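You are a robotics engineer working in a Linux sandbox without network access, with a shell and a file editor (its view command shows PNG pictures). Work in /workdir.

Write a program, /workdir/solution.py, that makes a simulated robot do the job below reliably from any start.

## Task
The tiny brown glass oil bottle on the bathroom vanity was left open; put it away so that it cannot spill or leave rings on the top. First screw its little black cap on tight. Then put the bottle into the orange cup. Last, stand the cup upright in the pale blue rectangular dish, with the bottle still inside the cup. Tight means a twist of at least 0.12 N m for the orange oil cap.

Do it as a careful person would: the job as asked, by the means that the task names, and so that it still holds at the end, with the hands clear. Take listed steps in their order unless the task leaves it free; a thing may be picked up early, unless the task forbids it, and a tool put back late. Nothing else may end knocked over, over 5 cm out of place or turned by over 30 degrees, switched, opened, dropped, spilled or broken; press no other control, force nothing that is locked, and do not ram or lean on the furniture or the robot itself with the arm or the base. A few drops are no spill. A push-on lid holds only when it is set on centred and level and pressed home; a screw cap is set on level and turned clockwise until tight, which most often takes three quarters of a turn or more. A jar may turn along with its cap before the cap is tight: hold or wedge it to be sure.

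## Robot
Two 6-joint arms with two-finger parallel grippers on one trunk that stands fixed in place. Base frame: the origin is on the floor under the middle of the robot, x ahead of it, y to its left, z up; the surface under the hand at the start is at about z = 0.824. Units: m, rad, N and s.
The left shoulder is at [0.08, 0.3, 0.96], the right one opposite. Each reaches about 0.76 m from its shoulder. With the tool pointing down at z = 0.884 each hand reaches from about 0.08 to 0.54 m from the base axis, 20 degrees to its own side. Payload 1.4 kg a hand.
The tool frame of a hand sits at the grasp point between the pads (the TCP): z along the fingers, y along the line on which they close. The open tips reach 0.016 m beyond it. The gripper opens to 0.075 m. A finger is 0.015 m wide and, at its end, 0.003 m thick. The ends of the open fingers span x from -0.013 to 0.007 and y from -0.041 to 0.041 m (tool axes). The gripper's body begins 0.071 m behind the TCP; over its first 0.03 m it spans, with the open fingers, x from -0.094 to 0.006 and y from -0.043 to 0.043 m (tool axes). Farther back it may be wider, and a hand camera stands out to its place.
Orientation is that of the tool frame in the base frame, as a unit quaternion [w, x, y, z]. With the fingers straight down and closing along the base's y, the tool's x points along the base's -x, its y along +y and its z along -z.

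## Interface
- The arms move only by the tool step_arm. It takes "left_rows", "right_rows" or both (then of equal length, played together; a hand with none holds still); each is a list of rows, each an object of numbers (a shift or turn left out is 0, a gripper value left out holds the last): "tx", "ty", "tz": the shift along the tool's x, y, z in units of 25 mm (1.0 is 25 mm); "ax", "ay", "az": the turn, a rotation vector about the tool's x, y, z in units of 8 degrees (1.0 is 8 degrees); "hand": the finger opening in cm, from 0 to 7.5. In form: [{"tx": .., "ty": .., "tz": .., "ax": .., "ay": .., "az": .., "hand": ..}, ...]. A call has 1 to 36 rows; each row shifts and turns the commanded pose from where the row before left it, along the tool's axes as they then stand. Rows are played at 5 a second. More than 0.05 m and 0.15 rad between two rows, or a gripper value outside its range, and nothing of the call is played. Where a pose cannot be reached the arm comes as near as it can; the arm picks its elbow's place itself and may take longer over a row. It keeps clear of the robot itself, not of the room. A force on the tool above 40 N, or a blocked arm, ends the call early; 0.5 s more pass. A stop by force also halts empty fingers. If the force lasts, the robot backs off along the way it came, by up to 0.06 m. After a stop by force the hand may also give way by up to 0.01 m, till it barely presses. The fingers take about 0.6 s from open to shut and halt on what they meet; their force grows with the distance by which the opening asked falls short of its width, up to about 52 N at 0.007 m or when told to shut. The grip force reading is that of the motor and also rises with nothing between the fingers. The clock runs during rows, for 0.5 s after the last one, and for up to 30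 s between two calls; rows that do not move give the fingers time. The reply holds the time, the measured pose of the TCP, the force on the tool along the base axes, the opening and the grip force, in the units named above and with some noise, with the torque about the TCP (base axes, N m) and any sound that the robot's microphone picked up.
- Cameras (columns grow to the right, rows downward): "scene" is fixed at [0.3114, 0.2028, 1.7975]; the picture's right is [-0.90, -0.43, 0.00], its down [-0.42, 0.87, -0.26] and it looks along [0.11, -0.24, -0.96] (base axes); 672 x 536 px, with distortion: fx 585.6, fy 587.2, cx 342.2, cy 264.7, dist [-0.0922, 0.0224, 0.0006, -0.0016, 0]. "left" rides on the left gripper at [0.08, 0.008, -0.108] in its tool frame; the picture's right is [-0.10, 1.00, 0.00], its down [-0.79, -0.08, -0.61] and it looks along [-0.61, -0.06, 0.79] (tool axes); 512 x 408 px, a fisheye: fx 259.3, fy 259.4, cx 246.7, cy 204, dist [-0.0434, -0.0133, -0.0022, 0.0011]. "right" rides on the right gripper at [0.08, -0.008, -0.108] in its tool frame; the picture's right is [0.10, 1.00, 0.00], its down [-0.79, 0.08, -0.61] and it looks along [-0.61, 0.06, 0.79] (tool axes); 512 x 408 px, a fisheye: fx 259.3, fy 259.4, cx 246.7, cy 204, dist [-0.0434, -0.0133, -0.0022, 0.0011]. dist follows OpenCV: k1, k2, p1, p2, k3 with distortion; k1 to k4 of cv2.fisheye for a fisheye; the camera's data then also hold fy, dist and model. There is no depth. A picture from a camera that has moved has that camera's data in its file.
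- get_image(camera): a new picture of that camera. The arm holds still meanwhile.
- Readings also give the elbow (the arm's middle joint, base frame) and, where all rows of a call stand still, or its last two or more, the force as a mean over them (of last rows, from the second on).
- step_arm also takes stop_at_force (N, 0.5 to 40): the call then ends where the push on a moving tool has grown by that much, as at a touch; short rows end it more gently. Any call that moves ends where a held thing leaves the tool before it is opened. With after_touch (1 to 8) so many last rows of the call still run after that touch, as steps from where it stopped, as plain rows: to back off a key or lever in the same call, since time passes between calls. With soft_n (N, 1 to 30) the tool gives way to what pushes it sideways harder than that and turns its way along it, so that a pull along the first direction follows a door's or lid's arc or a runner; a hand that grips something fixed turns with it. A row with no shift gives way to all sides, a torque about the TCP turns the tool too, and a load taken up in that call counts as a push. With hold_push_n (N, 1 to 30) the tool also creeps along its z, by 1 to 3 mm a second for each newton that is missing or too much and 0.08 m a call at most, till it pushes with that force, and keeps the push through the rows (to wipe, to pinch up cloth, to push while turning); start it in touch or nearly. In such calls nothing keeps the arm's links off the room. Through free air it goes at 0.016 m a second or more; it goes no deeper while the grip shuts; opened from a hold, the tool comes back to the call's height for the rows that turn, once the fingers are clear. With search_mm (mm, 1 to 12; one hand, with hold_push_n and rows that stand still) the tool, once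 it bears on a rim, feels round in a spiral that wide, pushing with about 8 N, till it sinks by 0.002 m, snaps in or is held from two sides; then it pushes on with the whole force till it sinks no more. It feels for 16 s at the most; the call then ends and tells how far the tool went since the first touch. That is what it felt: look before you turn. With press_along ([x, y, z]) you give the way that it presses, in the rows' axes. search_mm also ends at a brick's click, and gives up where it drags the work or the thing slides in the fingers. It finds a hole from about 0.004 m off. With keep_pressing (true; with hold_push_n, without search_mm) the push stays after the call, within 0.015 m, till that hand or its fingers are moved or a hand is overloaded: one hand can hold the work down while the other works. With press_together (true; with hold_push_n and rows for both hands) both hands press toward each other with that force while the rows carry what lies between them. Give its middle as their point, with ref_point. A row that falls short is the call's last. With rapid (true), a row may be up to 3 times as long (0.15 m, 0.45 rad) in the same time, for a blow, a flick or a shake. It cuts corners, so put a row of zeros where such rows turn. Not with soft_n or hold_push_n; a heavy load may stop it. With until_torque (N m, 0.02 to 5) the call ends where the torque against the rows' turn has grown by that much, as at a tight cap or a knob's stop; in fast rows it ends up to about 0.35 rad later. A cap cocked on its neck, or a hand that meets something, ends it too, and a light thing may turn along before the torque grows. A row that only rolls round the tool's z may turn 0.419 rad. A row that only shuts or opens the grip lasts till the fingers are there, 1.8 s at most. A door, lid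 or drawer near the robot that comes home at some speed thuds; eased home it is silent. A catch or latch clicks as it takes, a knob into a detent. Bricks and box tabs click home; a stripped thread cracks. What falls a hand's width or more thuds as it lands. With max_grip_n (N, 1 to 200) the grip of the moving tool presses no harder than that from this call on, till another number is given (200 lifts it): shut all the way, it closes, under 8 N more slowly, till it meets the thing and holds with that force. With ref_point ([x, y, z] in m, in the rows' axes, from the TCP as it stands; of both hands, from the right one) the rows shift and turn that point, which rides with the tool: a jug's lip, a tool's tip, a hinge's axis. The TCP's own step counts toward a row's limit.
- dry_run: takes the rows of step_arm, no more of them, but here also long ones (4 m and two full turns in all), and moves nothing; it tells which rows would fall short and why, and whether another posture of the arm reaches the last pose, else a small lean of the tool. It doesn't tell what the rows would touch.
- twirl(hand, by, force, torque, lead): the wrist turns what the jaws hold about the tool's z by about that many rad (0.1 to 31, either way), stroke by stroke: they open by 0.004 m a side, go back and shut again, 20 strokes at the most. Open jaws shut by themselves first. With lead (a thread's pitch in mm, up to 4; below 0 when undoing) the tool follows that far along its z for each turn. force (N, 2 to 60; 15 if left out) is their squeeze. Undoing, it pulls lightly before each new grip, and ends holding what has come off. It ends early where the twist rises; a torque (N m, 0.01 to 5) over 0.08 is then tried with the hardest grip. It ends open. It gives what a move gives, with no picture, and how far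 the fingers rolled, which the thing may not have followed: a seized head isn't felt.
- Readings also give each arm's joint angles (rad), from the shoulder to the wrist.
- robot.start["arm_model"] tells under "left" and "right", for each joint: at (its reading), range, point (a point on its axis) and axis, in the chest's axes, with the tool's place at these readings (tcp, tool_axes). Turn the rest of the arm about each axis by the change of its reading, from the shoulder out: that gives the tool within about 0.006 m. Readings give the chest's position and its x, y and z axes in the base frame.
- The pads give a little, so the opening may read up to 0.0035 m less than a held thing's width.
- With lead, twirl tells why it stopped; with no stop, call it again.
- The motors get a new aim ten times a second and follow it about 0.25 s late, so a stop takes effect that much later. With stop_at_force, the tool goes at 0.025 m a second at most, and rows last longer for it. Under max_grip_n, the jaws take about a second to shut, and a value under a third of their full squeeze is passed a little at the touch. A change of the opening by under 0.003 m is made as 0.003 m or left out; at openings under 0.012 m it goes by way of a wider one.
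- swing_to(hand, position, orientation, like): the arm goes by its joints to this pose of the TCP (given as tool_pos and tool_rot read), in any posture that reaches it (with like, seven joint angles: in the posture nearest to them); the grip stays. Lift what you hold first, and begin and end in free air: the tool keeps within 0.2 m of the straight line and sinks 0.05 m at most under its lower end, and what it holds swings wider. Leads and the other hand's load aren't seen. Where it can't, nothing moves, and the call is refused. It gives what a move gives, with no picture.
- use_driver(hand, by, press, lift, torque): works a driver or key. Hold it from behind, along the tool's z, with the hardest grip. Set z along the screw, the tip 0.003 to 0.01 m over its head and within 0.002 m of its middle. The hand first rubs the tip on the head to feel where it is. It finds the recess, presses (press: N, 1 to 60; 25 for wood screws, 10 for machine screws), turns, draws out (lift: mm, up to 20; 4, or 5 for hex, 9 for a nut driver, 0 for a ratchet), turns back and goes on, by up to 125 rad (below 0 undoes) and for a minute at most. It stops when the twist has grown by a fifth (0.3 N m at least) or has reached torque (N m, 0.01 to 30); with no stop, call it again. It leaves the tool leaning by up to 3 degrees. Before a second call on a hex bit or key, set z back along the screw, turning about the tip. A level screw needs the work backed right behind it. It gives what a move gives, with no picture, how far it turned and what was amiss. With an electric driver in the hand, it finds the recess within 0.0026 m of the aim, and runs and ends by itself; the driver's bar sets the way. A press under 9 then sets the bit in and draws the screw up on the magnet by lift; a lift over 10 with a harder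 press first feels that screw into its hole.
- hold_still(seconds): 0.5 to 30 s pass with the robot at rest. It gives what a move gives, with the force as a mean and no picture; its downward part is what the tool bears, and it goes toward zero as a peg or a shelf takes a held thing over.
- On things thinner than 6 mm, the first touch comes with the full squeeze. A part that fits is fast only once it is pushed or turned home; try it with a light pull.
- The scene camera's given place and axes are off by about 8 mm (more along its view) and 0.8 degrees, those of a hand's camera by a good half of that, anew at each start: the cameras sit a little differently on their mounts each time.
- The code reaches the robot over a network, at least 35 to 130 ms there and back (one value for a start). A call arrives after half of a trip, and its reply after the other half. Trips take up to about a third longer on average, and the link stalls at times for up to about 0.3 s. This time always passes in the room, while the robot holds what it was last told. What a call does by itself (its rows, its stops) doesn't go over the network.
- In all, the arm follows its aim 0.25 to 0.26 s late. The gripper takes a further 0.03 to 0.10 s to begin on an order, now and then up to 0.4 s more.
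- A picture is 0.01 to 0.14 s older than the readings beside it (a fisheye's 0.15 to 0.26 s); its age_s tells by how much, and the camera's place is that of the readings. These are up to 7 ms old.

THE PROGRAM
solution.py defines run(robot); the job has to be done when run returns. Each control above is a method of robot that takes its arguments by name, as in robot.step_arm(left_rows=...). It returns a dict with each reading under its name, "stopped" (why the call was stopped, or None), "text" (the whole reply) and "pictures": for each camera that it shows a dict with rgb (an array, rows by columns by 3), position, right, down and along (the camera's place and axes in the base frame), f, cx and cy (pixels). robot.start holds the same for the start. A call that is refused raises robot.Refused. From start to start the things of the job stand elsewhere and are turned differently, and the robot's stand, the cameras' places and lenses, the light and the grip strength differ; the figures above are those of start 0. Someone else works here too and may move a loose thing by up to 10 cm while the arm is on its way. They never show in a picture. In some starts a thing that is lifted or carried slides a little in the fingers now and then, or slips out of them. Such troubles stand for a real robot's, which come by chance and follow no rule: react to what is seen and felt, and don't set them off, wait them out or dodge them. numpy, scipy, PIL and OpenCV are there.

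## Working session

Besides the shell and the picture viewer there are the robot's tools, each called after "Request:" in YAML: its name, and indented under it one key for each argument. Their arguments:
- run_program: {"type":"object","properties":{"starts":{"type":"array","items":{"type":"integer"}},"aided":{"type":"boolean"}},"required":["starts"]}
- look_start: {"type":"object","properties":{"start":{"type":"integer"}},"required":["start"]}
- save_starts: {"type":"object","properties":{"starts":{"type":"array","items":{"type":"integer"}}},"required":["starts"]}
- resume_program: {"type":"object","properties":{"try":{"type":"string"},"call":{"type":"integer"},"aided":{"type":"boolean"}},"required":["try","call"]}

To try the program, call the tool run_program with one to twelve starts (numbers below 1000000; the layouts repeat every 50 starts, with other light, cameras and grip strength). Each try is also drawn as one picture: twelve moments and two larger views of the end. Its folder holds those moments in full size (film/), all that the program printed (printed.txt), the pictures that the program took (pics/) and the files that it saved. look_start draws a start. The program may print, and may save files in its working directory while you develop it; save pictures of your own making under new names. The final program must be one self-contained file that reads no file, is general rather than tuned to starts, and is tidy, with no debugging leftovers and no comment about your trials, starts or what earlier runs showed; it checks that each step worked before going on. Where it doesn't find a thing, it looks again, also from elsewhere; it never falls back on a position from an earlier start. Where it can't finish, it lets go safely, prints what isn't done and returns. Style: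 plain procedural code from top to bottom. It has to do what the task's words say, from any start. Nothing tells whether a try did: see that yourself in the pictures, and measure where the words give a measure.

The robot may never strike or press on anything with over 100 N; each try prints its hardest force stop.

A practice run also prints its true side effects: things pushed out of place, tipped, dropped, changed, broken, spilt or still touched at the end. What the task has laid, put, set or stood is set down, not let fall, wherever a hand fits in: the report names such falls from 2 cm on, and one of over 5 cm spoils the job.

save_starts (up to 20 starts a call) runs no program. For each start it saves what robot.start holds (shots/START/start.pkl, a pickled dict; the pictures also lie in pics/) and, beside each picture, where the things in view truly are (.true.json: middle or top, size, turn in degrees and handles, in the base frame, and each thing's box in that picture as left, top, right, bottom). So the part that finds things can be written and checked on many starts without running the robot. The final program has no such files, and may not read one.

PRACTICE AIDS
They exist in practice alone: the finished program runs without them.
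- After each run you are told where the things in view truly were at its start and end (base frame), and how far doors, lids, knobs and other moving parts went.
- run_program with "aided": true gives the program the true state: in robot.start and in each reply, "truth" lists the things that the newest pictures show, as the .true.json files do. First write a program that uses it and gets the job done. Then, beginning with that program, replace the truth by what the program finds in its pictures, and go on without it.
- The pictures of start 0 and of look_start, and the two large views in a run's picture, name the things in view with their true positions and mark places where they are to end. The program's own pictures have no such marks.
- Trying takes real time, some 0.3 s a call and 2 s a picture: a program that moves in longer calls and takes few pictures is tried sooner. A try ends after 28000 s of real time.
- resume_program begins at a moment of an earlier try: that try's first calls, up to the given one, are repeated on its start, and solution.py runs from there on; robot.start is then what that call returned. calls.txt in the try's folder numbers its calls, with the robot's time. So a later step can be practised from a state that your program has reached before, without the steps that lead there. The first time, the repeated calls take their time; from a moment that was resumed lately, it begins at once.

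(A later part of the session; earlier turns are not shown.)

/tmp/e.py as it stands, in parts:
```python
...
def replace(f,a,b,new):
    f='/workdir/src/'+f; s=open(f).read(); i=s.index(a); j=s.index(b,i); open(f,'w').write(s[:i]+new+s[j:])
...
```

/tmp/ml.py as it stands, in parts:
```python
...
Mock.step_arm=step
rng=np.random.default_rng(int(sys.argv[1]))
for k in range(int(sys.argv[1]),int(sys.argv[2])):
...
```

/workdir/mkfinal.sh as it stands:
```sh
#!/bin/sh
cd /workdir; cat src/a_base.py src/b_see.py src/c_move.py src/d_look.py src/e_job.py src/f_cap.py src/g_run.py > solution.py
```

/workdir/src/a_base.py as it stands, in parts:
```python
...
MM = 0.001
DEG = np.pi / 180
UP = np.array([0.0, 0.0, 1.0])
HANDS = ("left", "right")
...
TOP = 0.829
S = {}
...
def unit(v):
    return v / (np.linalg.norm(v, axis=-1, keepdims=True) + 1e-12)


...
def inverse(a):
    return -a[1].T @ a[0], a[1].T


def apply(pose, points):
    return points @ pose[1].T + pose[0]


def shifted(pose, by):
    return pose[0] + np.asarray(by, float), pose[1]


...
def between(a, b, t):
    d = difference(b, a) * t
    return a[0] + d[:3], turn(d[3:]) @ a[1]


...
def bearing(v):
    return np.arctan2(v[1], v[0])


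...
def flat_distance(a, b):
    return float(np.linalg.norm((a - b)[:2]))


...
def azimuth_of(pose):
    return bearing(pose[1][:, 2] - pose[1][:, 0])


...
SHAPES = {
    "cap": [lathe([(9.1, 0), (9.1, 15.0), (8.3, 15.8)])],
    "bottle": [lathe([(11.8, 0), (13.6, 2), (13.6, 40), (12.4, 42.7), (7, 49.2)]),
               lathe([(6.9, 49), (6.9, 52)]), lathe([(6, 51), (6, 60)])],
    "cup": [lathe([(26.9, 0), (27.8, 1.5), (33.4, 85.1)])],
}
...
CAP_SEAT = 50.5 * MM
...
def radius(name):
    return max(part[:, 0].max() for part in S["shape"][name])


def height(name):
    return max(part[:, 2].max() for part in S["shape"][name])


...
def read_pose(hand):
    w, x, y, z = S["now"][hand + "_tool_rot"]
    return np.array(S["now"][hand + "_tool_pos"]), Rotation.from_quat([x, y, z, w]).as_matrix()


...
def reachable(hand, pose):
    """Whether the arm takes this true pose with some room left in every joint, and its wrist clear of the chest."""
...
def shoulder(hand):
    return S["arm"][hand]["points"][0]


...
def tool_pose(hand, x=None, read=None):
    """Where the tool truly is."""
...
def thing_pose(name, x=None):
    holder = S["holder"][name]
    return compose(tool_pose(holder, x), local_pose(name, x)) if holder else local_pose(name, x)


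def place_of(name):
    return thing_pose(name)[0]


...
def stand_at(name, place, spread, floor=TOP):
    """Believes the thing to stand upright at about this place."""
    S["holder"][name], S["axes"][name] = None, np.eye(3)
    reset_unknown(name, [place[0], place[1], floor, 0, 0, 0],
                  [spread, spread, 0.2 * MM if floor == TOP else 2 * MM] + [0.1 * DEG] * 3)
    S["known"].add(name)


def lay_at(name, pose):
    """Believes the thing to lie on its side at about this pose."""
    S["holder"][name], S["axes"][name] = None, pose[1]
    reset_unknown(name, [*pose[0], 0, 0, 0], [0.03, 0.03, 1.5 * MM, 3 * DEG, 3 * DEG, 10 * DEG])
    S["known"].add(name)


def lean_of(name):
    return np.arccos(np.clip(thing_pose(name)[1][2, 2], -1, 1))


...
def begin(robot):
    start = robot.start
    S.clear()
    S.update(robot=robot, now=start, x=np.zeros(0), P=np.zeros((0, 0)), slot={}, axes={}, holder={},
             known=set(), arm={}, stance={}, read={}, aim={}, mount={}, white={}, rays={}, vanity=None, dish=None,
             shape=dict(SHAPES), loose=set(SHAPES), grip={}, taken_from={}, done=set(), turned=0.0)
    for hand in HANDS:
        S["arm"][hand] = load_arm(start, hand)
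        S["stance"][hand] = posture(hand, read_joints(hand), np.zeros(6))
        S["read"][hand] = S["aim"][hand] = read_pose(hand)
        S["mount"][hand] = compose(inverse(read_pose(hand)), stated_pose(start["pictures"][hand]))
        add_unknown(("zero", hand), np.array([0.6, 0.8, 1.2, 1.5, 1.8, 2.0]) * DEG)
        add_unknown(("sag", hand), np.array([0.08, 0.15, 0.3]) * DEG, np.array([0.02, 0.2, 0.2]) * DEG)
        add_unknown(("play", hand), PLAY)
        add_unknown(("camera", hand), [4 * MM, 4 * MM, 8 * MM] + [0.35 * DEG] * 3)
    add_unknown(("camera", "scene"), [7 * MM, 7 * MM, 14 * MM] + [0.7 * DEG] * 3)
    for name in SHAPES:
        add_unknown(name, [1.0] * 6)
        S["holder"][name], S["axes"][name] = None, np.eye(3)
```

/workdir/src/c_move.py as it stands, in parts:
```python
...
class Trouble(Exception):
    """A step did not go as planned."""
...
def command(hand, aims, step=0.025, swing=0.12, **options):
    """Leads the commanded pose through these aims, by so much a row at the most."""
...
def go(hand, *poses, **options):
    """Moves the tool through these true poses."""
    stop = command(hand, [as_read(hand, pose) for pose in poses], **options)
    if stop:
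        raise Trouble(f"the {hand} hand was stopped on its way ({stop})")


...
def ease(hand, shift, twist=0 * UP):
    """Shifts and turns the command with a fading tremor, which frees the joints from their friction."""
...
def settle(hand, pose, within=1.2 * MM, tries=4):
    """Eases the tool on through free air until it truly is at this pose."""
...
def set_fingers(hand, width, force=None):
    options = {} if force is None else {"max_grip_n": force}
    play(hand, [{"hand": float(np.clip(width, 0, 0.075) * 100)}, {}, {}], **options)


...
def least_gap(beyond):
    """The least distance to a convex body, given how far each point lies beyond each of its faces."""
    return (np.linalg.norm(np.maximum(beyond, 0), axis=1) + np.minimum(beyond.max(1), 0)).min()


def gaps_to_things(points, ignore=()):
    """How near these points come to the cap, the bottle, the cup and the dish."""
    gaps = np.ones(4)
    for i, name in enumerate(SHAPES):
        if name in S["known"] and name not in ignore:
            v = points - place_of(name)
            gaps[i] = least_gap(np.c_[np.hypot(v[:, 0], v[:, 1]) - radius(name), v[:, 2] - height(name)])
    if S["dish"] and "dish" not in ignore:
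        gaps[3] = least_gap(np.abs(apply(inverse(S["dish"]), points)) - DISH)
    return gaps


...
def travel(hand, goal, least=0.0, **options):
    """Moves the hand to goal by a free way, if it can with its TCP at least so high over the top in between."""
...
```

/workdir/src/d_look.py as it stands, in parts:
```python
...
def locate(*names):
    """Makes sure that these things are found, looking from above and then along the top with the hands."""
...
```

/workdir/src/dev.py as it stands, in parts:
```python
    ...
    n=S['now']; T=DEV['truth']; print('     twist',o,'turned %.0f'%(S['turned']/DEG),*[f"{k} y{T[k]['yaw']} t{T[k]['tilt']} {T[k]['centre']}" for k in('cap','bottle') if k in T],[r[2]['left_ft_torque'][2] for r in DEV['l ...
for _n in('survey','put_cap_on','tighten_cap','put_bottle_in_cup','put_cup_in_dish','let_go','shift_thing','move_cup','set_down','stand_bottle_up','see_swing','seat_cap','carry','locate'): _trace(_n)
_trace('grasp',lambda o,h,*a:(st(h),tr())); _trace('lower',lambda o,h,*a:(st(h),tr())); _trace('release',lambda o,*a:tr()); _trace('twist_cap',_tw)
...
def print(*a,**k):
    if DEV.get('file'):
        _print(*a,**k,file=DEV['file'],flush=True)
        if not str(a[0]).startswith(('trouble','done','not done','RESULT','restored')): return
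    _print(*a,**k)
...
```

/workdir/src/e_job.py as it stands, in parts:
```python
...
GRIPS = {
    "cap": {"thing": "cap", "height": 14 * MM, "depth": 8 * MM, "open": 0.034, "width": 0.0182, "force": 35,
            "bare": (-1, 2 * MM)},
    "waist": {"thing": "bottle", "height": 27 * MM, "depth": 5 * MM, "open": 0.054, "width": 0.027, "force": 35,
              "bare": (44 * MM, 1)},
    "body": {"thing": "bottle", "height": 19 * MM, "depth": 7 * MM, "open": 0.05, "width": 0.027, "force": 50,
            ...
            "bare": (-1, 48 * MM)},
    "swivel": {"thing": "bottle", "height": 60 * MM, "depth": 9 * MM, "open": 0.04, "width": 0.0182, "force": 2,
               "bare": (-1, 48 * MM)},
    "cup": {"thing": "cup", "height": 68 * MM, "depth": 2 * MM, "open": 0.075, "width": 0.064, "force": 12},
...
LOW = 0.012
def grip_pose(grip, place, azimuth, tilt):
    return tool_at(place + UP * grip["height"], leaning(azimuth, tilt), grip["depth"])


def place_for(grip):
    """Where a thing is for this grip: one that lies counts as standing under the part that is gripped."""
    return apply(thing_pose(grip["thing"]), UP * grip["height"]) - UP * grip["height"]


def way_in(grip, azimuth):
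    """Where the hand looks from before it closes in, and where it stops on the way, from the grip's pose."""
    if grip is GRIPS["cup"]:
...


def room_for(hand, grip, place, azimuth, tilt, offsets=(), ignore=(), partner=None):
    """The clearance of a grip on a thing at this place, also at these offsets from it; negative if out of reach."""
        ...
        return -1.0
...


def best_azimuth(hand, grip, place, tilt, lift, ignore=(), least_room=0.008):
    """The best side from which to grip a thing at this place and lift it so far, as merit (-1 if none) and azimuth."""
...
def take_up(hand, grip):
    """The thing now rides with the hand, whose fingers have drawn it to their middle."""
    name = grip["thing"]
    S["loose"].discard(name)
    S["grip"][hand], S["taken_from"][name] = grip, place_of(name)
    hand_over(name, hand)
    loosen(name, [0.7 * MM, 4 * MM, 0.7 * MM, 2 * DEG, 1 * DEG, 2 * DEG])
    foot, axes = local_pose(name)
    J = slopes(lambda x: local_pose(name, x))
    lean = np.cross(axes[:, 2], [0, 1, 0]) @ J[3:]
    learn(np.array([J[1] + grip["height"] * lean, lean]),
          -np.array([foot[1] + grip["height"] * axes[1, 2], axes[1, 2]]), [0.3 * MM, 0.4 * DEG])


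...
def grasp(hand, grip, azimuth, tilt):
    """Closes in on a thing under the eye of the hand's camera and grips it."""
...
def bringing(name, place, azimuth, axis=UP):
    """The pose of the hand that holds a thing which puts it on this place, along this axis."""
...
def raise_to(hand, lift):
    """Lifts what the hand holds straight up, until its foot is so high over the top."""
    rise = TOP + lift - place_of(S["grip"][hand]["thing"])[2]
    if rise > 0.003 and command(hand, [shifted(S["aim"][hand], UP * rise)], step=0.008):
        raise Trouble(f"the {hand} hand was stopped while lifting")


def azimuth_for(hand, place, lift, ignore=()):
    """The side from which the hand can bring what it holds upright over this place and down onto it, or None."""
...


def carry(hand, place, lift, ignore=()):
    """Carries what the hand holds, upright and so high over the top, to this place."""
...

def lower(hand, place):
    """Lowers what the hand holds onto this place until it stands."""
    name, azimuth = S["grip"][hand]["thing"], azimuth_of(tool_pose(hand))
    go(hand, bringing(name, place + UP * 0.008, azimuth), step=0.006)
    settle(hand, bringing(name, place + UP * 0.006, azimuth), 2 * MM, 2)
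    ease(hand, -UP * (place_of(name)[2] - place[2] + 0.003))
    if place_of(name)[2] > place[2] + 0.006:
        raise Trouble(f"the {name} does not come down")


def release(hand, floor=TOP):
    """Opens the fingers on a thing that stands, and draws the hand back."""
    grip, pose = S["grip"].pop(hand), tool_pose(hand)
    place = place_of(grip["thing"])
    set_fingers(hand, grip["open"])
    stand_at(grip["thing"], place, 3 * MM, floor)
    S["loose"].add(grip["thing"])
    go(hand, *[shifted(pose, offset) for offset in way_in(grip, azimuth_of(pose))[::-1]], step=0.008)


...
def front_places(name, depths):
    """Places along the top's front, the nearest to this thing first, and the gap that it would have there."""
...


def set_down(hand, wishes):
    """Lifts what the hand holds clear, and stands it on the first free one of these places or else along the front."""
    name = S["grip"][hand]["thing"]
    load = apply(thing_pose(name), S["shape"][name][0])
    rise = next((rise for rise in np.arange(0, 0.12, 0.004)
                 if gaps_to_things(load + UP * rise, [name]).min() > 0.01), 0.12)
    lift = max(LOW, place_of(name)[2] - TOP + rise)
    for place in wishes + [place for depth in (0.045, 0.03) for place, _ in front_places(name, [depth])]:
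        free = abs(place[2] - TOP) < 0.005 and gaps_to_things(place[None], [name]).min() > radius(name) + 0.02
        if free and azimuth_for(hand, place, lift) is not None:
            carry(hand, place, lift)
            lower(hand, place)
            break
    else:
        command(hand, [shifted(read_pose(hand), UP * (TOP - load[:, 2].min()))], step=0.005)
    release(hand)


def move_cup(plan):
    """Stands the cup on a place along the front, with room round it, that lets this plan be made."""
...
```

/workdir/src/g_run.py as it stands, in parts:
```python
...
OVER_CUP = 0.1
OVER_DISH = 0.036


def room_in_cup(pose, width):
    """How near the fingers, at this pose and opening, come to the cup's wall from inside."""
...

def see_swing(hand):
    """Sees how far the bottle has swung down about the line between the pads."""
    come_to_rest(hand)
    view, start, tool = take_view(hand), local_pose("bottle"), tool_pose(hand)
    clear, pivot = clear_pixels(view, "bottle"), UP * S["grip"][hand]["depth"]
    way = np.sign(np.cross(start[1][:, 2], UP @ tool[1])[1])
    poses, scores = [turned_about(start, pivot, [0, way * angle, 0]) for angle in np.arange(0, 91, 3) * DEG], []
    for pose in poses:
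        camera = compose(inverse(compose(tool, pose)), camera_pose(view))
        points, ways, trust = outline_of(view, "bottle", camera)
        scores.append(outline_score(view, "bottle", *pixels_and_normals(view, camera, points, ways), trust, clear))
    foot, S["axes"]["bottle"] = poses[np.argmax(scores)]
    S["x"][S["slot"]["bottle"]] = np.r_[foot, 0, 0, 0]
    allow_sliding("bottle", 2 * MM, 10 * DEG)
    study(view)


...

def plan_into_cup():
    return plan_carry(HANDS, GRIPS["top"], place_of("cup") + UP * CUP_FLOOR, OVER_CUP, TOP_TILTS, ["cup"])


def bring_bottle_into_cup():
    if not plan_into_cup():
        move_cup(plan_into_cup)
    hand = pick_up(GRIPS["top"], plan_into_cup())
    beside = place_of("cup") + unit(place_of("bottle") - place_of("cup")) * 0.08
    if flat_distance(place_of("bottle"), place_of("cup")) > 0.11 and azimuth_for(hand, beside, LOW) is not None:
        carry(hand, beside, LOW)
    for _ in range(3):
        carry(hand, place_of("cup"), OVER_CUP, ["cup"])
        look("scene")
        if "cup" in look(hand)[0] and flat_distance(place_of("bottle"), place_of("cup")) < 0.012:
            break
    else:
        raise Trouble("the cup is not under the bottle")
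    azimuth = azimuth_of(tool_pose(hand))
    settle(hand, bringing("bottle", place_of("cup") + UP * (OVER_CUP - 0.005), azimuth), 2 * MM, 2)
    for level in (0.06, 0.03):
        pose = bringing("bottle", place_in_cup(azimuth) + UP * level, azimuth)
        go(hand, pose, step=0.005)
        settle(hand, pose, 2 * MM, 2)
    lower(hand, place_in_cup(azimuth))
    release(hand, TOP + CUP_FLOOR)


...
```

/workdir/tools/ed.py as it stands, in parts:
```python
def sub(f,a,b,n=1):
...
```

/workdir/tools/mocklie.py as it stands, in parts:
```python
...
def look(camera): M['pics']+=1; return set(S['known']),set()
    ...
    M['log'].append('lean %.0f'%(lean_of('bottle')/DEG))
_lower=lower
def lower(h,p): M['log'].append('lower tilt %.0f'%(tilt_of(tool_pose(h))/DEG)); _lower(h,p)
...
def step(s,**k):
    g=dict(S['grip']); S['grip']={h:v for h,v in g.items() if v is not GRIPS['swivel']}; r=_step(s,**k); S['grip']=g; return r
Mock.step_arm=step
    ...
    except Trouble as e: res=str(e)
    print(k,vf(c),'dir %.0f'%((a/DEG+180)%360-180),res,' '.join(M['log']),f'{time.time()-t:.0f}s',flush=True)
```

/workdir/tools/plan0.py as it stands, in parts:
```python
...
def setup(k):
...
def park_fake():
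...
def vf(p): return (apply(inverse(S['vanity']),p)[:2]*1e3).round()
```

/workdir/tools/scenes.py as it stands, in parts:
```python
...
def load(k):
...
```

```bash
cd /workdir && rm -rf src_v1 && cp -r src src_v1 && python3 - <<'E'
import sys,re; sys.path.insert(0,'tools')
from ed import sub
sub('a_base.py','''shape=dict(SHAPES), loose=set(SHAPES), grip={}, taken_from={}, done=set(), turned=0.0)''',
 '''shape=dict(SHAPES), loose=set(SHAPES), grip={}, taken_from={}, taken_at={}, done=set(), turned=0.0)''')
sub('c_move.py','''            v = points - place_of(name)
            gaps[i] = least_gap(np.c_[np.hypot(v[:, 0], v[:, 1]) - radius(name), v[:, 2] - height(name)])''',
'''            x, y, z = apply(inverse(thing_pose(name)), points).T
            gaps[i] = least_gap(np.c_[np.hypot(x, y) - radius(name), z - height(name), -z - 0.01])''')
sub('e_job.py','''    "swivel": {"thing": "bottle", "height": 60 * MM, "depth": 9 * MM, "open": 0.04, "width": 0.0182, "force": 2,
               "bare": (-1, 48 * MM)},''','''    "lying": {"thing": "bottle", "height": 27 * MM, "depth": 7 * MM, "open": 0.05, "width": 0.027, "force": 40,
              "bare": (44 * MM, 1)},''')
sub('e_job.py','''    S["grip"][hand], S["taken_from"][name] = grip, place_of(name)''','''    S["grip"][hand], S["taken_from"][name], S["taken_at"][name] = grip, place_of(name), tool_pose(hand)''')
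sub('e_job.py','''    if rise > 0.003 and command(hand, [shifted(S["aim"][hand], UP * rise)], step=0.008):
        raise Trouble(f"the {hand} hand was stopped while lifting")''','''    stop = rise > 0.003 and command(hand, [shifted(S["aim"][hand], UP * rise)], step=0.008)
    if stop:
        raise Trouble(f"the {hand} hand was stopped while lifting ({stop})")''')
sub('e_job.py','''def lower(hand, place):
    """Lowers what the hand holds onto this place until it stands."""
    name, azimuth = S["grip"][hand]["thing"], azimuth_of(tool_pose(hand))
    go(hand, bringing(name, place + UP * 0.008, azimuth), step=0.006)
    settle(hand, bringing(name, place + UP * 0.006, azimuth), 2 * MM, 2)
    ease(hand, -UP * (place_of(name)[2] - place[2] + 0.003))
    if place_of(name)[2] > place[2] + 0.006:
        raise Trouble(f"the {name} does not come down")


def release(hand, floor=TOP):
    """Opens the fingers on a thing that stands, and draws the hand back."""
    grip, pose = S["grip"].pop(hand), tool_pose(hand)
    place = place_of(grip["thing"])
    set_fingers(hand, grip["open"])
    stand_at(grip["thing"], place, 3 * MM, floor)
    S["loose"].add(grip["thing"])
    go(hand, *[shifted(pose, offset) for offset in way_in(grip, azimuth_of(pose))[::-1]], step=0.008)
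''','''def come_down(hand, pose):
    """Lowers the hand to this pose, at which its thing comes to rest."""
    go(hand, shifted(pose, UP * 0.008), step=0.006)
    settle(hand, shifted(pose, UP * 0.006), 2 * MM, 2)
    ease(hand, -UP * (tool_pose(hand)[0][2] - pose[0][2] + 0.003))
    if tool_pose(hand)[0][2] > pose[0][2] + 0.006:
        raise Trouble(f"the {S['grip'][hand]['thing']} does not come down")


def lower(hand, place):
    """Lowers what the hand holds onto this place until it stands."""
    come_down(hand, bringing(S["grip"][hand]["thing"], place, azimuth_of(tool_pose(hand))))


def release(hand, floor=TOP):
    """Opens the fingers on a thing that rests, and draws the hand back."""
    grip, pose = S["grip"].pop(hand), tool_pose(hand)
    rest = thing_pose(grip["thing"])
    set_fingers(hand, grip["open"])
    if rest[1][2, 2] > 0.5:
        stand_at(grip["thing"], rest[0], 3 * MM, floor)
    else:
        lay_at(grip["thing"], rest)
    S["loose"].add(grip["thing"])
    go(hand, *[shifted(pose, offset) for offset in way_in(grip, azimuth_of(pose))[::-1]], step=0.008)


def leave_at(hand, pose):
    """Brings the hand to this pose, at which its thing rests on the top, and lets go."""
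    travel(hand, shifted(pose, UP * 0.02), pose[0][2] + 0.02 - TOP, step=0.012, swing=0.06)
    come_down(hand, pose)
    release(hand)
''')
sub('e_job.py','''    """Lifts what the hand holds clear, and stands it on the first free one of these places or else along the front."""
''','''    """Lifts what the hand holds clear, and stands it on the first free one of these places or else along the front.

    If it can stand on none of them, it is put back as it was taken.
    """
''')
sub('e_job.py','''            lower(hand, place)
            break
    else:
        command(hand, [shifted(read_pose(hand), UP * (TOP - load[:, 2].min()))], step=0.005)
    release(hand)
''','''            lower(hand, place)
            return release(hand)
    leave_at(hand, S["taken_at"][name])
''')
s=open('src/g_run.py').read()
a=s.index('def see_swing'); b=s.index('def plan_into_cup')
s=s[:a]+'''def takes_lying(hand, place, azimuth, tilt, least_room=0.008):
    """Whether the hand, so turned, can take a bottle that lies at this place."""
    return room_for(hand, GRIPS["lying"], place, azimuth, tilt, way_in(GRIPS["lying"], azimuth)) > least_room


def handy(place, direction, slack=0.0):
    """Whether the right hand can take a bottle that lies so from above, ready to turn it upright."""
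    farther = place + unit((place - shoulder("right")) * [1, 1, 0]) * slack
    return all(takes_lying("right", spot, direction, FROM_ABOVE, 0.008 + slack) for spot in (place, farther))


def plan_laying():
    """A hand that can lay the lying bottle handy; its azimuth and tilt to take it and its pose to leave it, or None."""
    grip, direction = GRIPS["lying"], bearing(thing_pose("bottle")[1][:, 2])
    takes = [(hand, back, tilt) for tilt in np.array([0, 15, 25, 35, 45]) * DEG for hand in HANDS
             for back in (0, np.pi) if takes_lying(hand, place_for(grip), direction + back, tilt)]
    places = [place + UP * (radius("bottle") - grip["height"])
              for place, gap in front_places("bottle", [INLAND]) if takes and gap > 0.04]
    for place in places:
        for wanted in bearing(place - shoulder("right")) + np.array([0, -30, 30, -60, 60, -90, 90]) * DEG:
            for hand, back, tilt in takes if handy(place, wanted, 0.008) else []:
                start = grip_pose(grip, place_for(grip), direction + back, tilt)
                goal = grip_pose(grip, place, wanted + back, tilt)
                if takes_lying(hand, place, wanted + back, tilt) and all(
                        reachable(hand, shifted(between(start, goal, t), UP * 0.02)) for t in (0.25, 0.5, 0.75)):
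                    return hand, direction + back, tilt, goal
    return None


def lay_bottle_handy():
    if not plan_laying():
        move_cup(plan_laying)
    plan = plan_laying()
    if not plan:
        raise Trouble("the bottle lies out of reach")
    hand, azimuth, tilt, goal = plan
    grasp(hand, GRIPS["lying"], azimuth, tilt)
    leave_at(hand, goal)
    look(hand)
    locate("cup", "bottle")


def stand_bottle_up():
    """The right hand takes the lying bottle from above, and stands it up by a quarter turn of the wrist."""
    for _ in range(3):
        direction = bearing(thing_pose("bottle")[1][:, 2])
        if handy(place_for(GRIPS["lying"]), direction):
            break
        lay_bottle_handy()
    else:
        raise Trouble("the bottle cannot be taken from above")
    grasp("right", GRIPS["lying"], direction, FROM_ABOVE)
    raise_to("right", 0.024)
    set_down("right", [])
    look("right")
    locate("cup", "bottle")
    if lean_of("bottle") > 30 * DEG:
        raise Trouble("the bottle does not stand")


'''+s[b:]
open('src/g_run.py','w').write(s)
sub('g_run.py','''OVER_DISH = 0.036
''','''OVER_DISH = 0.036
INLAND = 0.055
FROM_ABOVE = -6 * DEG
''')
sub('g_run.py','''    beside = place_of("cup") + unit(place_of("bottle") - place_of("cup")) * 0.08
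    if flat_distance(place_of("bottle"), place_of("cup")) > 0.11 and azimuth_for(hand, beside, LOW) is not None:
        carry(hand, beside, LOW)
''','''    beside = next((place for place, gap in front_places("bottle", [INLAND])
                   if gap > 0.025 and flat_distance(place, place_of("cup")) < 0.1
                   and all(azimuth_for(hand, place, lift) is not None for lift in (LOW, OVER_CUP))), place_of("bottle"))
    if flat_distance(beside, place_of("bottle")) > 0.012:
        carry(hand, beside, LOW)
''')
sub('dev.py',"'see_swing',","'lay_bottle_handy','leave_at',")
s=open('tools/mocklie.py').read()
a=s.index('def see_swing'); b=s.index('_lower=lower')
s=s[:a]+s[b:]
s=s.replace("GRIPS['swivel']","GRIPS['lying']")
s=s.replace("print(k,vf(c),","print(k,vf(c),'->',vf(place_of('bottle')),")
open('tools/mocklie.py','w').write(s)
E
(python3 tools/mocklie.py 0 20 > /tmp/l0.txt 2>&1 & python3 tools/mocklie.py 20 40 > /tmp/l1.txt 2>&1; wait); cat /tmp/l0.txt /tmp/l1.txt | cut -c1-190
```

```text
0 [ 37. 130.] -> [ 44. 110.] dir 6 ok r:lying/0 [0] r:lying/-6 [0] lower tilt 84 1s
1 [ 58. 250.] -> [ 44. 150.] dir -23 ok l:cup/45 [0] lower tilt 45 l:lying/15 [0] r:lying/-6 [0] lower tilt 84 2s
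2 [ 58. 162.] -> [ 30. 164.] dir -49 there is no better place for the cup  1s
3 [ 49. 192.] -> [44. 90.] dir 152 ok l:lying/25 [0] r:lying/-6 [0] lower tilt 84 1s
4 [ 53. 212.] -> [ 33. 193.] dir -1 there is no better place for the cup  2s
5 [ 69. 285.] -> [44. 70.] dir -126 ok r:lying/45 [0] r:lying/-6 [0] lower tilt 84 1s
6 [ 43. 152.] -> [ 44. 110.] dir -100 ok l:lying/15 [0] r:lying/-6 [0] lower tilt 84 1s
7 [ 65. 344.] -> [44. 90.] dir 129 ok l:lying/35 [91] r:lying/-6 [0] lower tilt 84 1s
8 [ 39. 263.] -> [ 44. 110.] dir 122 ok l:lying/15 [0] r:lying/-6 [0] lower tilt 84 1s
9 [ 53. 140.] -> [ 44. 150.] dir -60 ok r:lying/-6 [0] lower tilt 84 0s
10 [ 40. 156.] -> [ 44. 110.] dir 162 ok r:lying/15 [0] r:lying/-6 [0] lower tilt 84 1s
11 [ 61. 175.] -> [ 44. 110.] dir 19 ok l:lying/15 [0] r:lying/-6 [0] lower tilt 84 1s
12 [ 34. 142.] -> [ 42. 169.] dir -151 there is no better place for the cup  3s
13 [ 53. 343.] -> [ 79. 354.] dir 159 there is no better place for the cup  4s
14 [ 70. 348.] -> [44. 90.] dir 166 ok r:cup/45 [0] lower tilt 45 l:lying/35 [121v] r:lying/-6 [0] lower tilt 84 2s
15 [ 57. 344.] -> [ 55. 316.] dir 41 there is no better place for the cup  3s
16 [ 67. 352.] -> [46. 50.] dir 5 ok r:cup/45 [0] lower tilt 45 l:lying/35 [91] r:lying/-6 [0] lower tilt 84 2s
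17 [ 62. 235.] -> [ 79. 213.] dir 84 there is no better place for the cup  1s
18 [ 67. 184.] -> [ 44. 130.] dir -166 ok l:lying/25 [0] r:lying/-6 [49] lower tilt 84 1s
19 [ 58. 267.] -> [ 42. 244.] dir 10 there is no better place for the cup  3s
20 [ 46. 149.] -> [ 44. 130.] dir -172 ok r:lying/15 [0] r:lying/-6 [0] lower tilt 84 1s
21 [ 43. 137.] -> [ 44. 110.] dir 36 ok r:lying/0 [0] r:lying/-6 [0] lower tilt 84 1s
22 [ 56. 228.] -> [ 44. 110.] dir -130 ok r:lying/35 [0] r:lying/-6 [0] lower tilt 84 1s
23 [ 37. 192.] -> [ 44. 110.] dir 26 ok l:lying/15 [0] r:lying/-6 [0] lower tilt 84 1s
24 [ 40. 141.] -> [ 44. 110.] dir 168 ok r:lying/15 [0] r:lying/-6 [0] lower tilt 84 1s
25 [ 32. 211.] -> [44. 50.] dir 93 ok r:lying/45 [0] r:lying/-6 [0] lower tilt 84 1s
26 [ 49. 173.] -> [ 23. 184.] dir -68 there is no better place for the cup  2s
27 [ 30. 223.] -> [ 44. 110.] dir -132 ok l:lying/15 [0] r:lying/-6 [19] lower tilt 84 1s
28 [ 45. 193.] -> [ 31. 169.] dir 14 there is no better place for the cup  2s
29 [ 36. 198.] -> [ 44. 170.] dir -153 ok r:lying/15 [0] r:lying/-6 [0] lower tilt 84 1s
30 [ 67. 168.] -> [ 44. 150.] dir -169 ok r:lying/15 [0] r:lying/-6 [0] lower tilt 84 1s
31 [ 41. 206.] -> [ 44. 150.] dir -32 ok l:lying/15 [0] r:lying/-6 [0] lower tilt 84 1s
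32 [ 52. 187.] -> [ 57. 160.] dir 56 there is no better place for the cup  1s
33 [ 46. 161.] -> [44. 90.] dir 179 ok r:lying/25 [0] r:lying/-6 [0] lower tilt 84 1s
34 [ 26. 248.] -> [ 54. 251.] dir 141 there is no better place for the cup  1s
35 [ 70. 210.] -> [ 44. 110.] dir -168 ok l:lying/25 [0] r:lying/-6 [19] lower tilt 84 1s
36 [ 60. 211.] -> [ 44. 110.] dir 93 ok l:lying/15 [0] r:lying/-6 [19] lower tilt 84 1s
37 [ 40. 341.] -> [44. 90.] dir -47 ok r:cup/45 [0] lower tilt 45 l:lying/25 [120v] r:lying/-6 [0] lower tilt 84 2s
38 [ 40. 245.] -> [ 44. 110.] dir 44 ok l:lying/15 [0] r:lying/-6 [0] lower tilt 84 1s
39 [ 34. 163.] -> [ 44. 110.] dir 86 ok r:lying/15 [0] r:lying/-6 [0] lower tilt 84 1s
```

```bash
cd /workdir && sed -e 's/^    try: stand_bottle_up.*/    dbg(k); continue/' tools/mocklie.py | sed -e 's/^rng=np.random/def dbg(k):\n    if plan_laying() or handy(place_for(GRIPS["lying"]),bearing(thing_pose("bottle")[1][:,2])): return\n    g=GRIPS["lying"]; d=bearing(thing_pose("bottle")[1][:,2]); p=place_for(g)\n    tk=lambda: [(h[0],int(b>0),t) for t in (0,15,25,35,45) for h in HANDS for b in (0,np.pi) if takes_lying(h,p,d+b,t*DEG)]\n    a=tk(); S["known"].discard("cup"); b=tk(); S["known"].add("cup")\n    pl=[(int(vf(q)[1]),round(gap*1e3),sum(handy(q+UP*(.0136-.027),bearing(q-shoulder("right"))+s*DEG,.008) for s in (0,-30,30,-60,60,-90,90))) for q,gap in front_places("bottle",[INLAND])]\n    print(k,vf(p),"cup",vf(place_of("cup")),"dir %.0f"%(d\/DEG),[(round(flat_distance(p,shoulder(h)),2),round(bearing(p-shoulder(h))\/DEG)) for h in HANDS],"takes",a,"nocup",b,sorted(x for x in pl if x[2]))\nrng=np.random/' > /tmp/ml.py; (python3 /tmp/ml.py 0 20 > /tmp/l0.txt 2>&1 & python3 /tmp/ml.py 20 40 > /tmp/l1.txt 2>&1; wait); cat /tmp/l0.txt /tmp/l1.txt | tr -d "'"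 | cut -c1-330
```

```text
  File "/tmp/ml.py", line 72
    except Trouble as e: res=str(e)
    ^^^^^^
SyntaxError: invalid syntax
  File "/tmp/ml.py", line 72
    except Trouble as e: res=str(e)
    ^^^^^^
SyntaxError: invalid syntax
```

```bash
cd /workdir && sed -i 's/^    except Trouble as e: res=str(e)//' /tmp/ml.py; (python3 /tmp/ml.py 0 20 > /tmp/l0.txt 2>&1 & python3 /tmp/ml.py 20 40 > /tmp/l1.txt 2>&1; wait); cat /tmp/l0.txt /tmp/l1.txt | tr -d "'" | cut -c1-330
```

```text
1 [ 57. 250.] cup [ 43. 328.] dir -23 [(0.49, -31), (0.55, 40)] takes [] nocup [(l, 0, 15), (l, 0, 25), (l, 0, 35), (l, 0, 45), (r, 0, 45)] [(50, 91, 7), (70, 97, 7), (90, 103, 6), (110, 109, 4), (130, 115, 2), (150, 121, 2)]
2 [ 57. 162.] cup [ 55. 367.] dir -49 [(0.48, -36), (0.5, 40)] takes [] nocup [] []
4 [ 52. 211.] cup [ 33. 330.] dir -1 [(0.55, -27), (0.6, 36)] takes [(l, 0, 25), (l, 0, 35), (l, 0, 45), (r, 0, 45)] nocup [(l, 0, 25), (l, 0, 35), (l, 0, 45), (r, 0, 45)] []
12 [ 34. 143.] cup [ 31. 262.] dir -151 [(0.47, -40), (0.47, 39)] takes [(l, 0, 0), (l, 1, 15), (r, 1, 15), (l, 1, 25), (r, 1, 25), (l, 1, 35), (r, 1, 35), (l, 1, 45), (r, 1, 45)] nocup [(l, 0, 0), (l, 1, 15), (r, 1, 15), (l, 1, 25), (r, 1, 25), (l, 1, 35), (r, 1, 35), (l, 1, 45), (r, 1, 45)] [(50, 34, 2), (70, 33, 2), (90, 33, 
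13 [ 54. 343.] cup [ 46. 260.] dir 159 [(0.54, -18), (0.67, 40)] takes [] nocup [(l, 1, 25), (l, 1, 35), (l, 1, 45)] [(50, 31, 4), (70, 34, 3), (90, 37, 3), (110, 40, 2), (130, 42, 2)]
14 [ 71. 348.] cup [ 29. 244.] dir 166 [(0.6, -20), (0.69, 35)] takes [] nocup [(l, 1, 35), (l, 1, 45)] [(50, 84, 4), (70, 90, 4), (90, 97, 2), (110, 90, 2)]
15 [ 57. 343.] cup [ 34. 231.] dir 41 [(0.55, -15), (0.7, 41)] takes [] nocup [(l, 0, 35), (l, 0, 45)] [(50, 26, 2), (70, 28, 2), (90, 30, 2)]
16 [ 66. 352.] cup [ 30. 276.] dir 5 [(0.56, -18), (0.68, 39)] takes [] nocup [(l, 0, 35), (l, 0, 45)] [(50, 46, 6), (70, 41, 4), (90, 40, 2), (110, 46, 2)]
17 [ 63. 234.] cup [ 29. 309.] dir 84 [(0.52, -29), (0.57, 37)] takes [] nocup [(l, 1, 35), (l, 1, 45)] []
19 [ 57. 267.] cup [ 40. 354.] dir 10 [(0.51, -26), (0.59, 40)] takes [(l, 0, 35), (l, 0, 45), (r, 0, 45)] nocup [(l, 0, 15), (l, 0, 25), (l, 0, 35), (l, 0, 45), (r, 0, 45)] [(50, 24, 1), (70, 23, 1), (90, 22, 1), (110, 22, 1), (130, 21, 1)]
26 [ 48. 173.] cup [ 24. 273.] dir -68 [(0.54, -31), (0.57, 35)] takes [] nocup [(l, 0, 25), (l, 0, 35), (l, 0, 45)] []
28 [ 45. 192.] cup [ 27. 359.] dir 14 [(0.49, -32), (0.53, 39)] takes [(l, 0, 15), (l, 0, 25), (r, 0, 25), (l, 0, 35), (r, 0, 35), (l, 0, 45), (r, 0, 45)] nocup [(l, 0, 15), (l, 0, 25), (r, 0, 25), (l, 0, 35), (r, 0, 35), (l, 0, 45), (r, 0, 45)] []
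32 [ 53. 186.] cup [ 55. 367.] dir 56 [(0.48, -33), (0.53, 40)] takes [(r, 0, 25), (r, 0, 35)] nocup [(r, 0, 25), (r, 0, 35)] []
34 [ 27. 248.] cup [ 33. 330.] dir 141 [(0.54, -22), (0.63, 39)] takes [] nocup [(l, 1, 25), (l, 1, 35), (l, 1, 45)] []
37 [ 39. 341.] cup [ 35. 251.] dir -47 [(0.54, -15), (0.69, 41)] takes [] nocup [(l, 0, 25), (l, 0, 35), (l, 0, 45)] [(50, 72, 4), (70, 70, 2), (90, 74, 2)]
```

```bash
cd /workdir && cat > /tmp/scan.py <<'E'
exec(open('/workdir/tools/plan0.py').read())
for k in range(int(sys.argv[1]),int(sys.argv[2])):
    setup(k); park_fake(); S['known'].discard('cap')
    for h in HANDS: S['x'][S['slot']['sag',h]]=0
    S["shape"]["bottle"] = SHAPES["bottle"][:1] + [SHAPES["cap"][0] + UP * CAP_SEAT]
    g=GRIPS['lying']; out=[]
    for h in HANDS:
        for t in (-6,0,6,12):
            st=sum(gap>.02 and best_azimuth(h,g,p,(t+93)*DEG,.024,(),.005)[0]>-1 for p,gap in front_places('bottle',[.04]) if int(vf(p)[1]+1)%40<20)
            ly=0
            for p,gap in front_places('bottle',[.045]):
                p=p+UP*(.0136-.027); far=p+unit((p-shoulder(h))*[1,1,0])*.008
                ly+=gap>.025 and any(takes_lying(h,far,bearing(p-shoulder(h))+s*DEG,t*DEG,.012) for s in (0,-30,30,-60,60,-90,90))
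            out.append(f'{h[0]}{t}:{st}/{ly}')
    print(k,'dish',vf(S['dish'][0]),' '.join(out),flush=True)
E
(python3 /tmp/scan.py 0 15 > /tmp/l0.txt 2>&1 & python3 /tmp/scan.py 15 30 > /tmp/l1.txt 2>&1; wait); cat /tmp/l0.txt /tmp/l1.txt
```

```text
0 dish [194.  32.] l-6:7/0 l0:2/0 l6:0/0 l12:0/8 r-6:3/6 r0:0/6 r6:0/6 r12:0/7
1 dish [212.  49.] l-6:7/6 l0:1/7 l6:0/7 l12:0/10 r-6:5/6 r0:1/6 r6:0/6 r12:0/8
2 dish [110.  62.] l-6:4/0 l0:0/0 l6:0/0 l12:0/5 r-6:4/0 r0:3/0 r6:1/0 r12:0/0
3 dish [180.  42.] l-6:7/0 l0:2/0 l6:1/0 l12:0/0 r-6:5/4 r0:1/4 r6:0/4 r12:0/5
4 dish [87. 55.] l-6:4/0 l0:2/0 l6:1/0 l12:0/0 r-6:3/0 r0:3/0 r6:1/0 r12:0/0
5 dish [215.  41.] l-6:6/0 l0:0/0 l6:0/0 l12:0/8 r-6:6/4 r0:2/4 r6:0/4 r12:0/5
6 dish [194.  57.] l-6:7/6 l0:0/7 l6:0/7 l12:0/11 r-6:6/4 r0:3/4 r6:1/4 r12:0/6
7 dish [210.  32.] l-6:7/0 l0:3/0 l6:0/0 l12:0/6 r-6:4/3 r0:0/4 r6:0/4 r12:0/4
8 dish [138.  40.] l-6:6/0 l0:0/0 l6:0/0 l12:0/8 r-6:6/2 r0:3/2 r6:1/2 r12:0/3
9 dish [209.  73.] l-6:6/7 l0:1/7 l6:0/7 l12:0/9 r-6:6/4 r0:2/4 r6:0/4 r12:0/6
10 dish [173.  38.] l-6:6/0 l0:0/0 l6:0/0 l12:0/8 r-6:5/4 r0:2/4 r6:0/4 r12:0/6
11 dish [217.  72.] l-6:7/0 l0:0/0 l6:0/0 l12:0/10 r-6:7/5 r0:3/5 r6:1/5 r12:0/6
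12 dish [147.  71.] l-6:7/0 l0:3/0 l6:0/0 l12:0/6 r-6:3/5 r0:0/5 r6:0/5 r12:0/6
13 dish [168.  64.] l-6:7/0 l0:2/0 l6:0/0 l12:0/7 r-6:4/5 r0:1/5 r6:0/5 r12:0/5
14 dish [226.  50.] l-6:7/0 l0:3/0 l6:1/0 l12:0/0 r-6:4/4 r0:0/4 r6:0/4 r12:0/5
15 dish [158.  31.] l-6:6/0 l0:2/0 l6:0/0 l12:0/6 r-6:3/3 r0:1/3 r6:0/3 r12:0/4
16 dish [182.  56.] l-6:7/0 l0:2/0 l6:0/0 l12:0/7 r-6:4/5 r0:1/5 r6:0/5 r12:0/5
17 dish [114.  56.] l-6:3/0 l0:1/0 l6:0/0 l12:0/1 r-6:2/0 r0:1/0 r6:0/0 r12:0/1
18 dish [201.  58.] l-6:7/0 l0:2/0 l6:0/0 l12:0/8 r-6:4/5 r0:1/5 r6:0/5 r12:0/6
19 dish [156.  88.] l-6:6/0 l0:0/0 l6:0/0 l12:0/11 r-6:4/5 r0:2/5 r6:0/5 r12:0/6
20 dish [208.  56.] l-6:7/0 l0:2/0 l6:0/0 l12:0/8 r-6:5/5 r0:1/5 r6:0/5 r12:0/6
21 dish [204.  61.] l-6:7/0 l0:4/0 l6:0/0 l12:0/0 r-6:5/7 r0:0/7 r6:0/7 r12:0/8
22 dish [216.  48.] l-6:7/0 l0:1/0 l6:0/0 l12:0/9 r-6:6/4 r0:2/4 r6:0/4 r12:0/6
23 dish [207.  61.] l-6:7/7 l0:0/7 l6:0/7 l12:0/11 r-6:6/4 r0:3/4 r6:1/4 r12:0/6
24 dish [191.  48.] l-6:7/6 l0:1/7 l6:0/7 l12:0/10 r-6:6/4 r0:2/4 r6:0/4 r12:0/6
25 dish [207.  33.] l-6:7/0 l0:2/0 l6:0/0 l12:0/8 r-6:5/3 r0:2/3 r6:0/3 r12:0/5
26 dish [153.  63.] l-6:6/0 l0:2/0 l6:2/0 l12:0/0 r-6:4/1 r0:1/2 r6:0/1 r12:0/2
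27 dish [211.  39.] l-6:7/0 l0:1/0 l6:0/0 l12:0/9 r-6:6/4 r0:2/4 r6:0/4 r12:0/5
28 dish [138.  68.] l-6:6/0 l0:0/0 l6:0/0 l12:0/3 r-6:6/0 r0:3/0 r6:1/0 r12:0/1
29 dish [194.  67.] l-6:6/0 l0:1/0 l6:0/0 l12:0/0 r-6:5/7 r0:1/7 r6:0/7 r12:0/8
```

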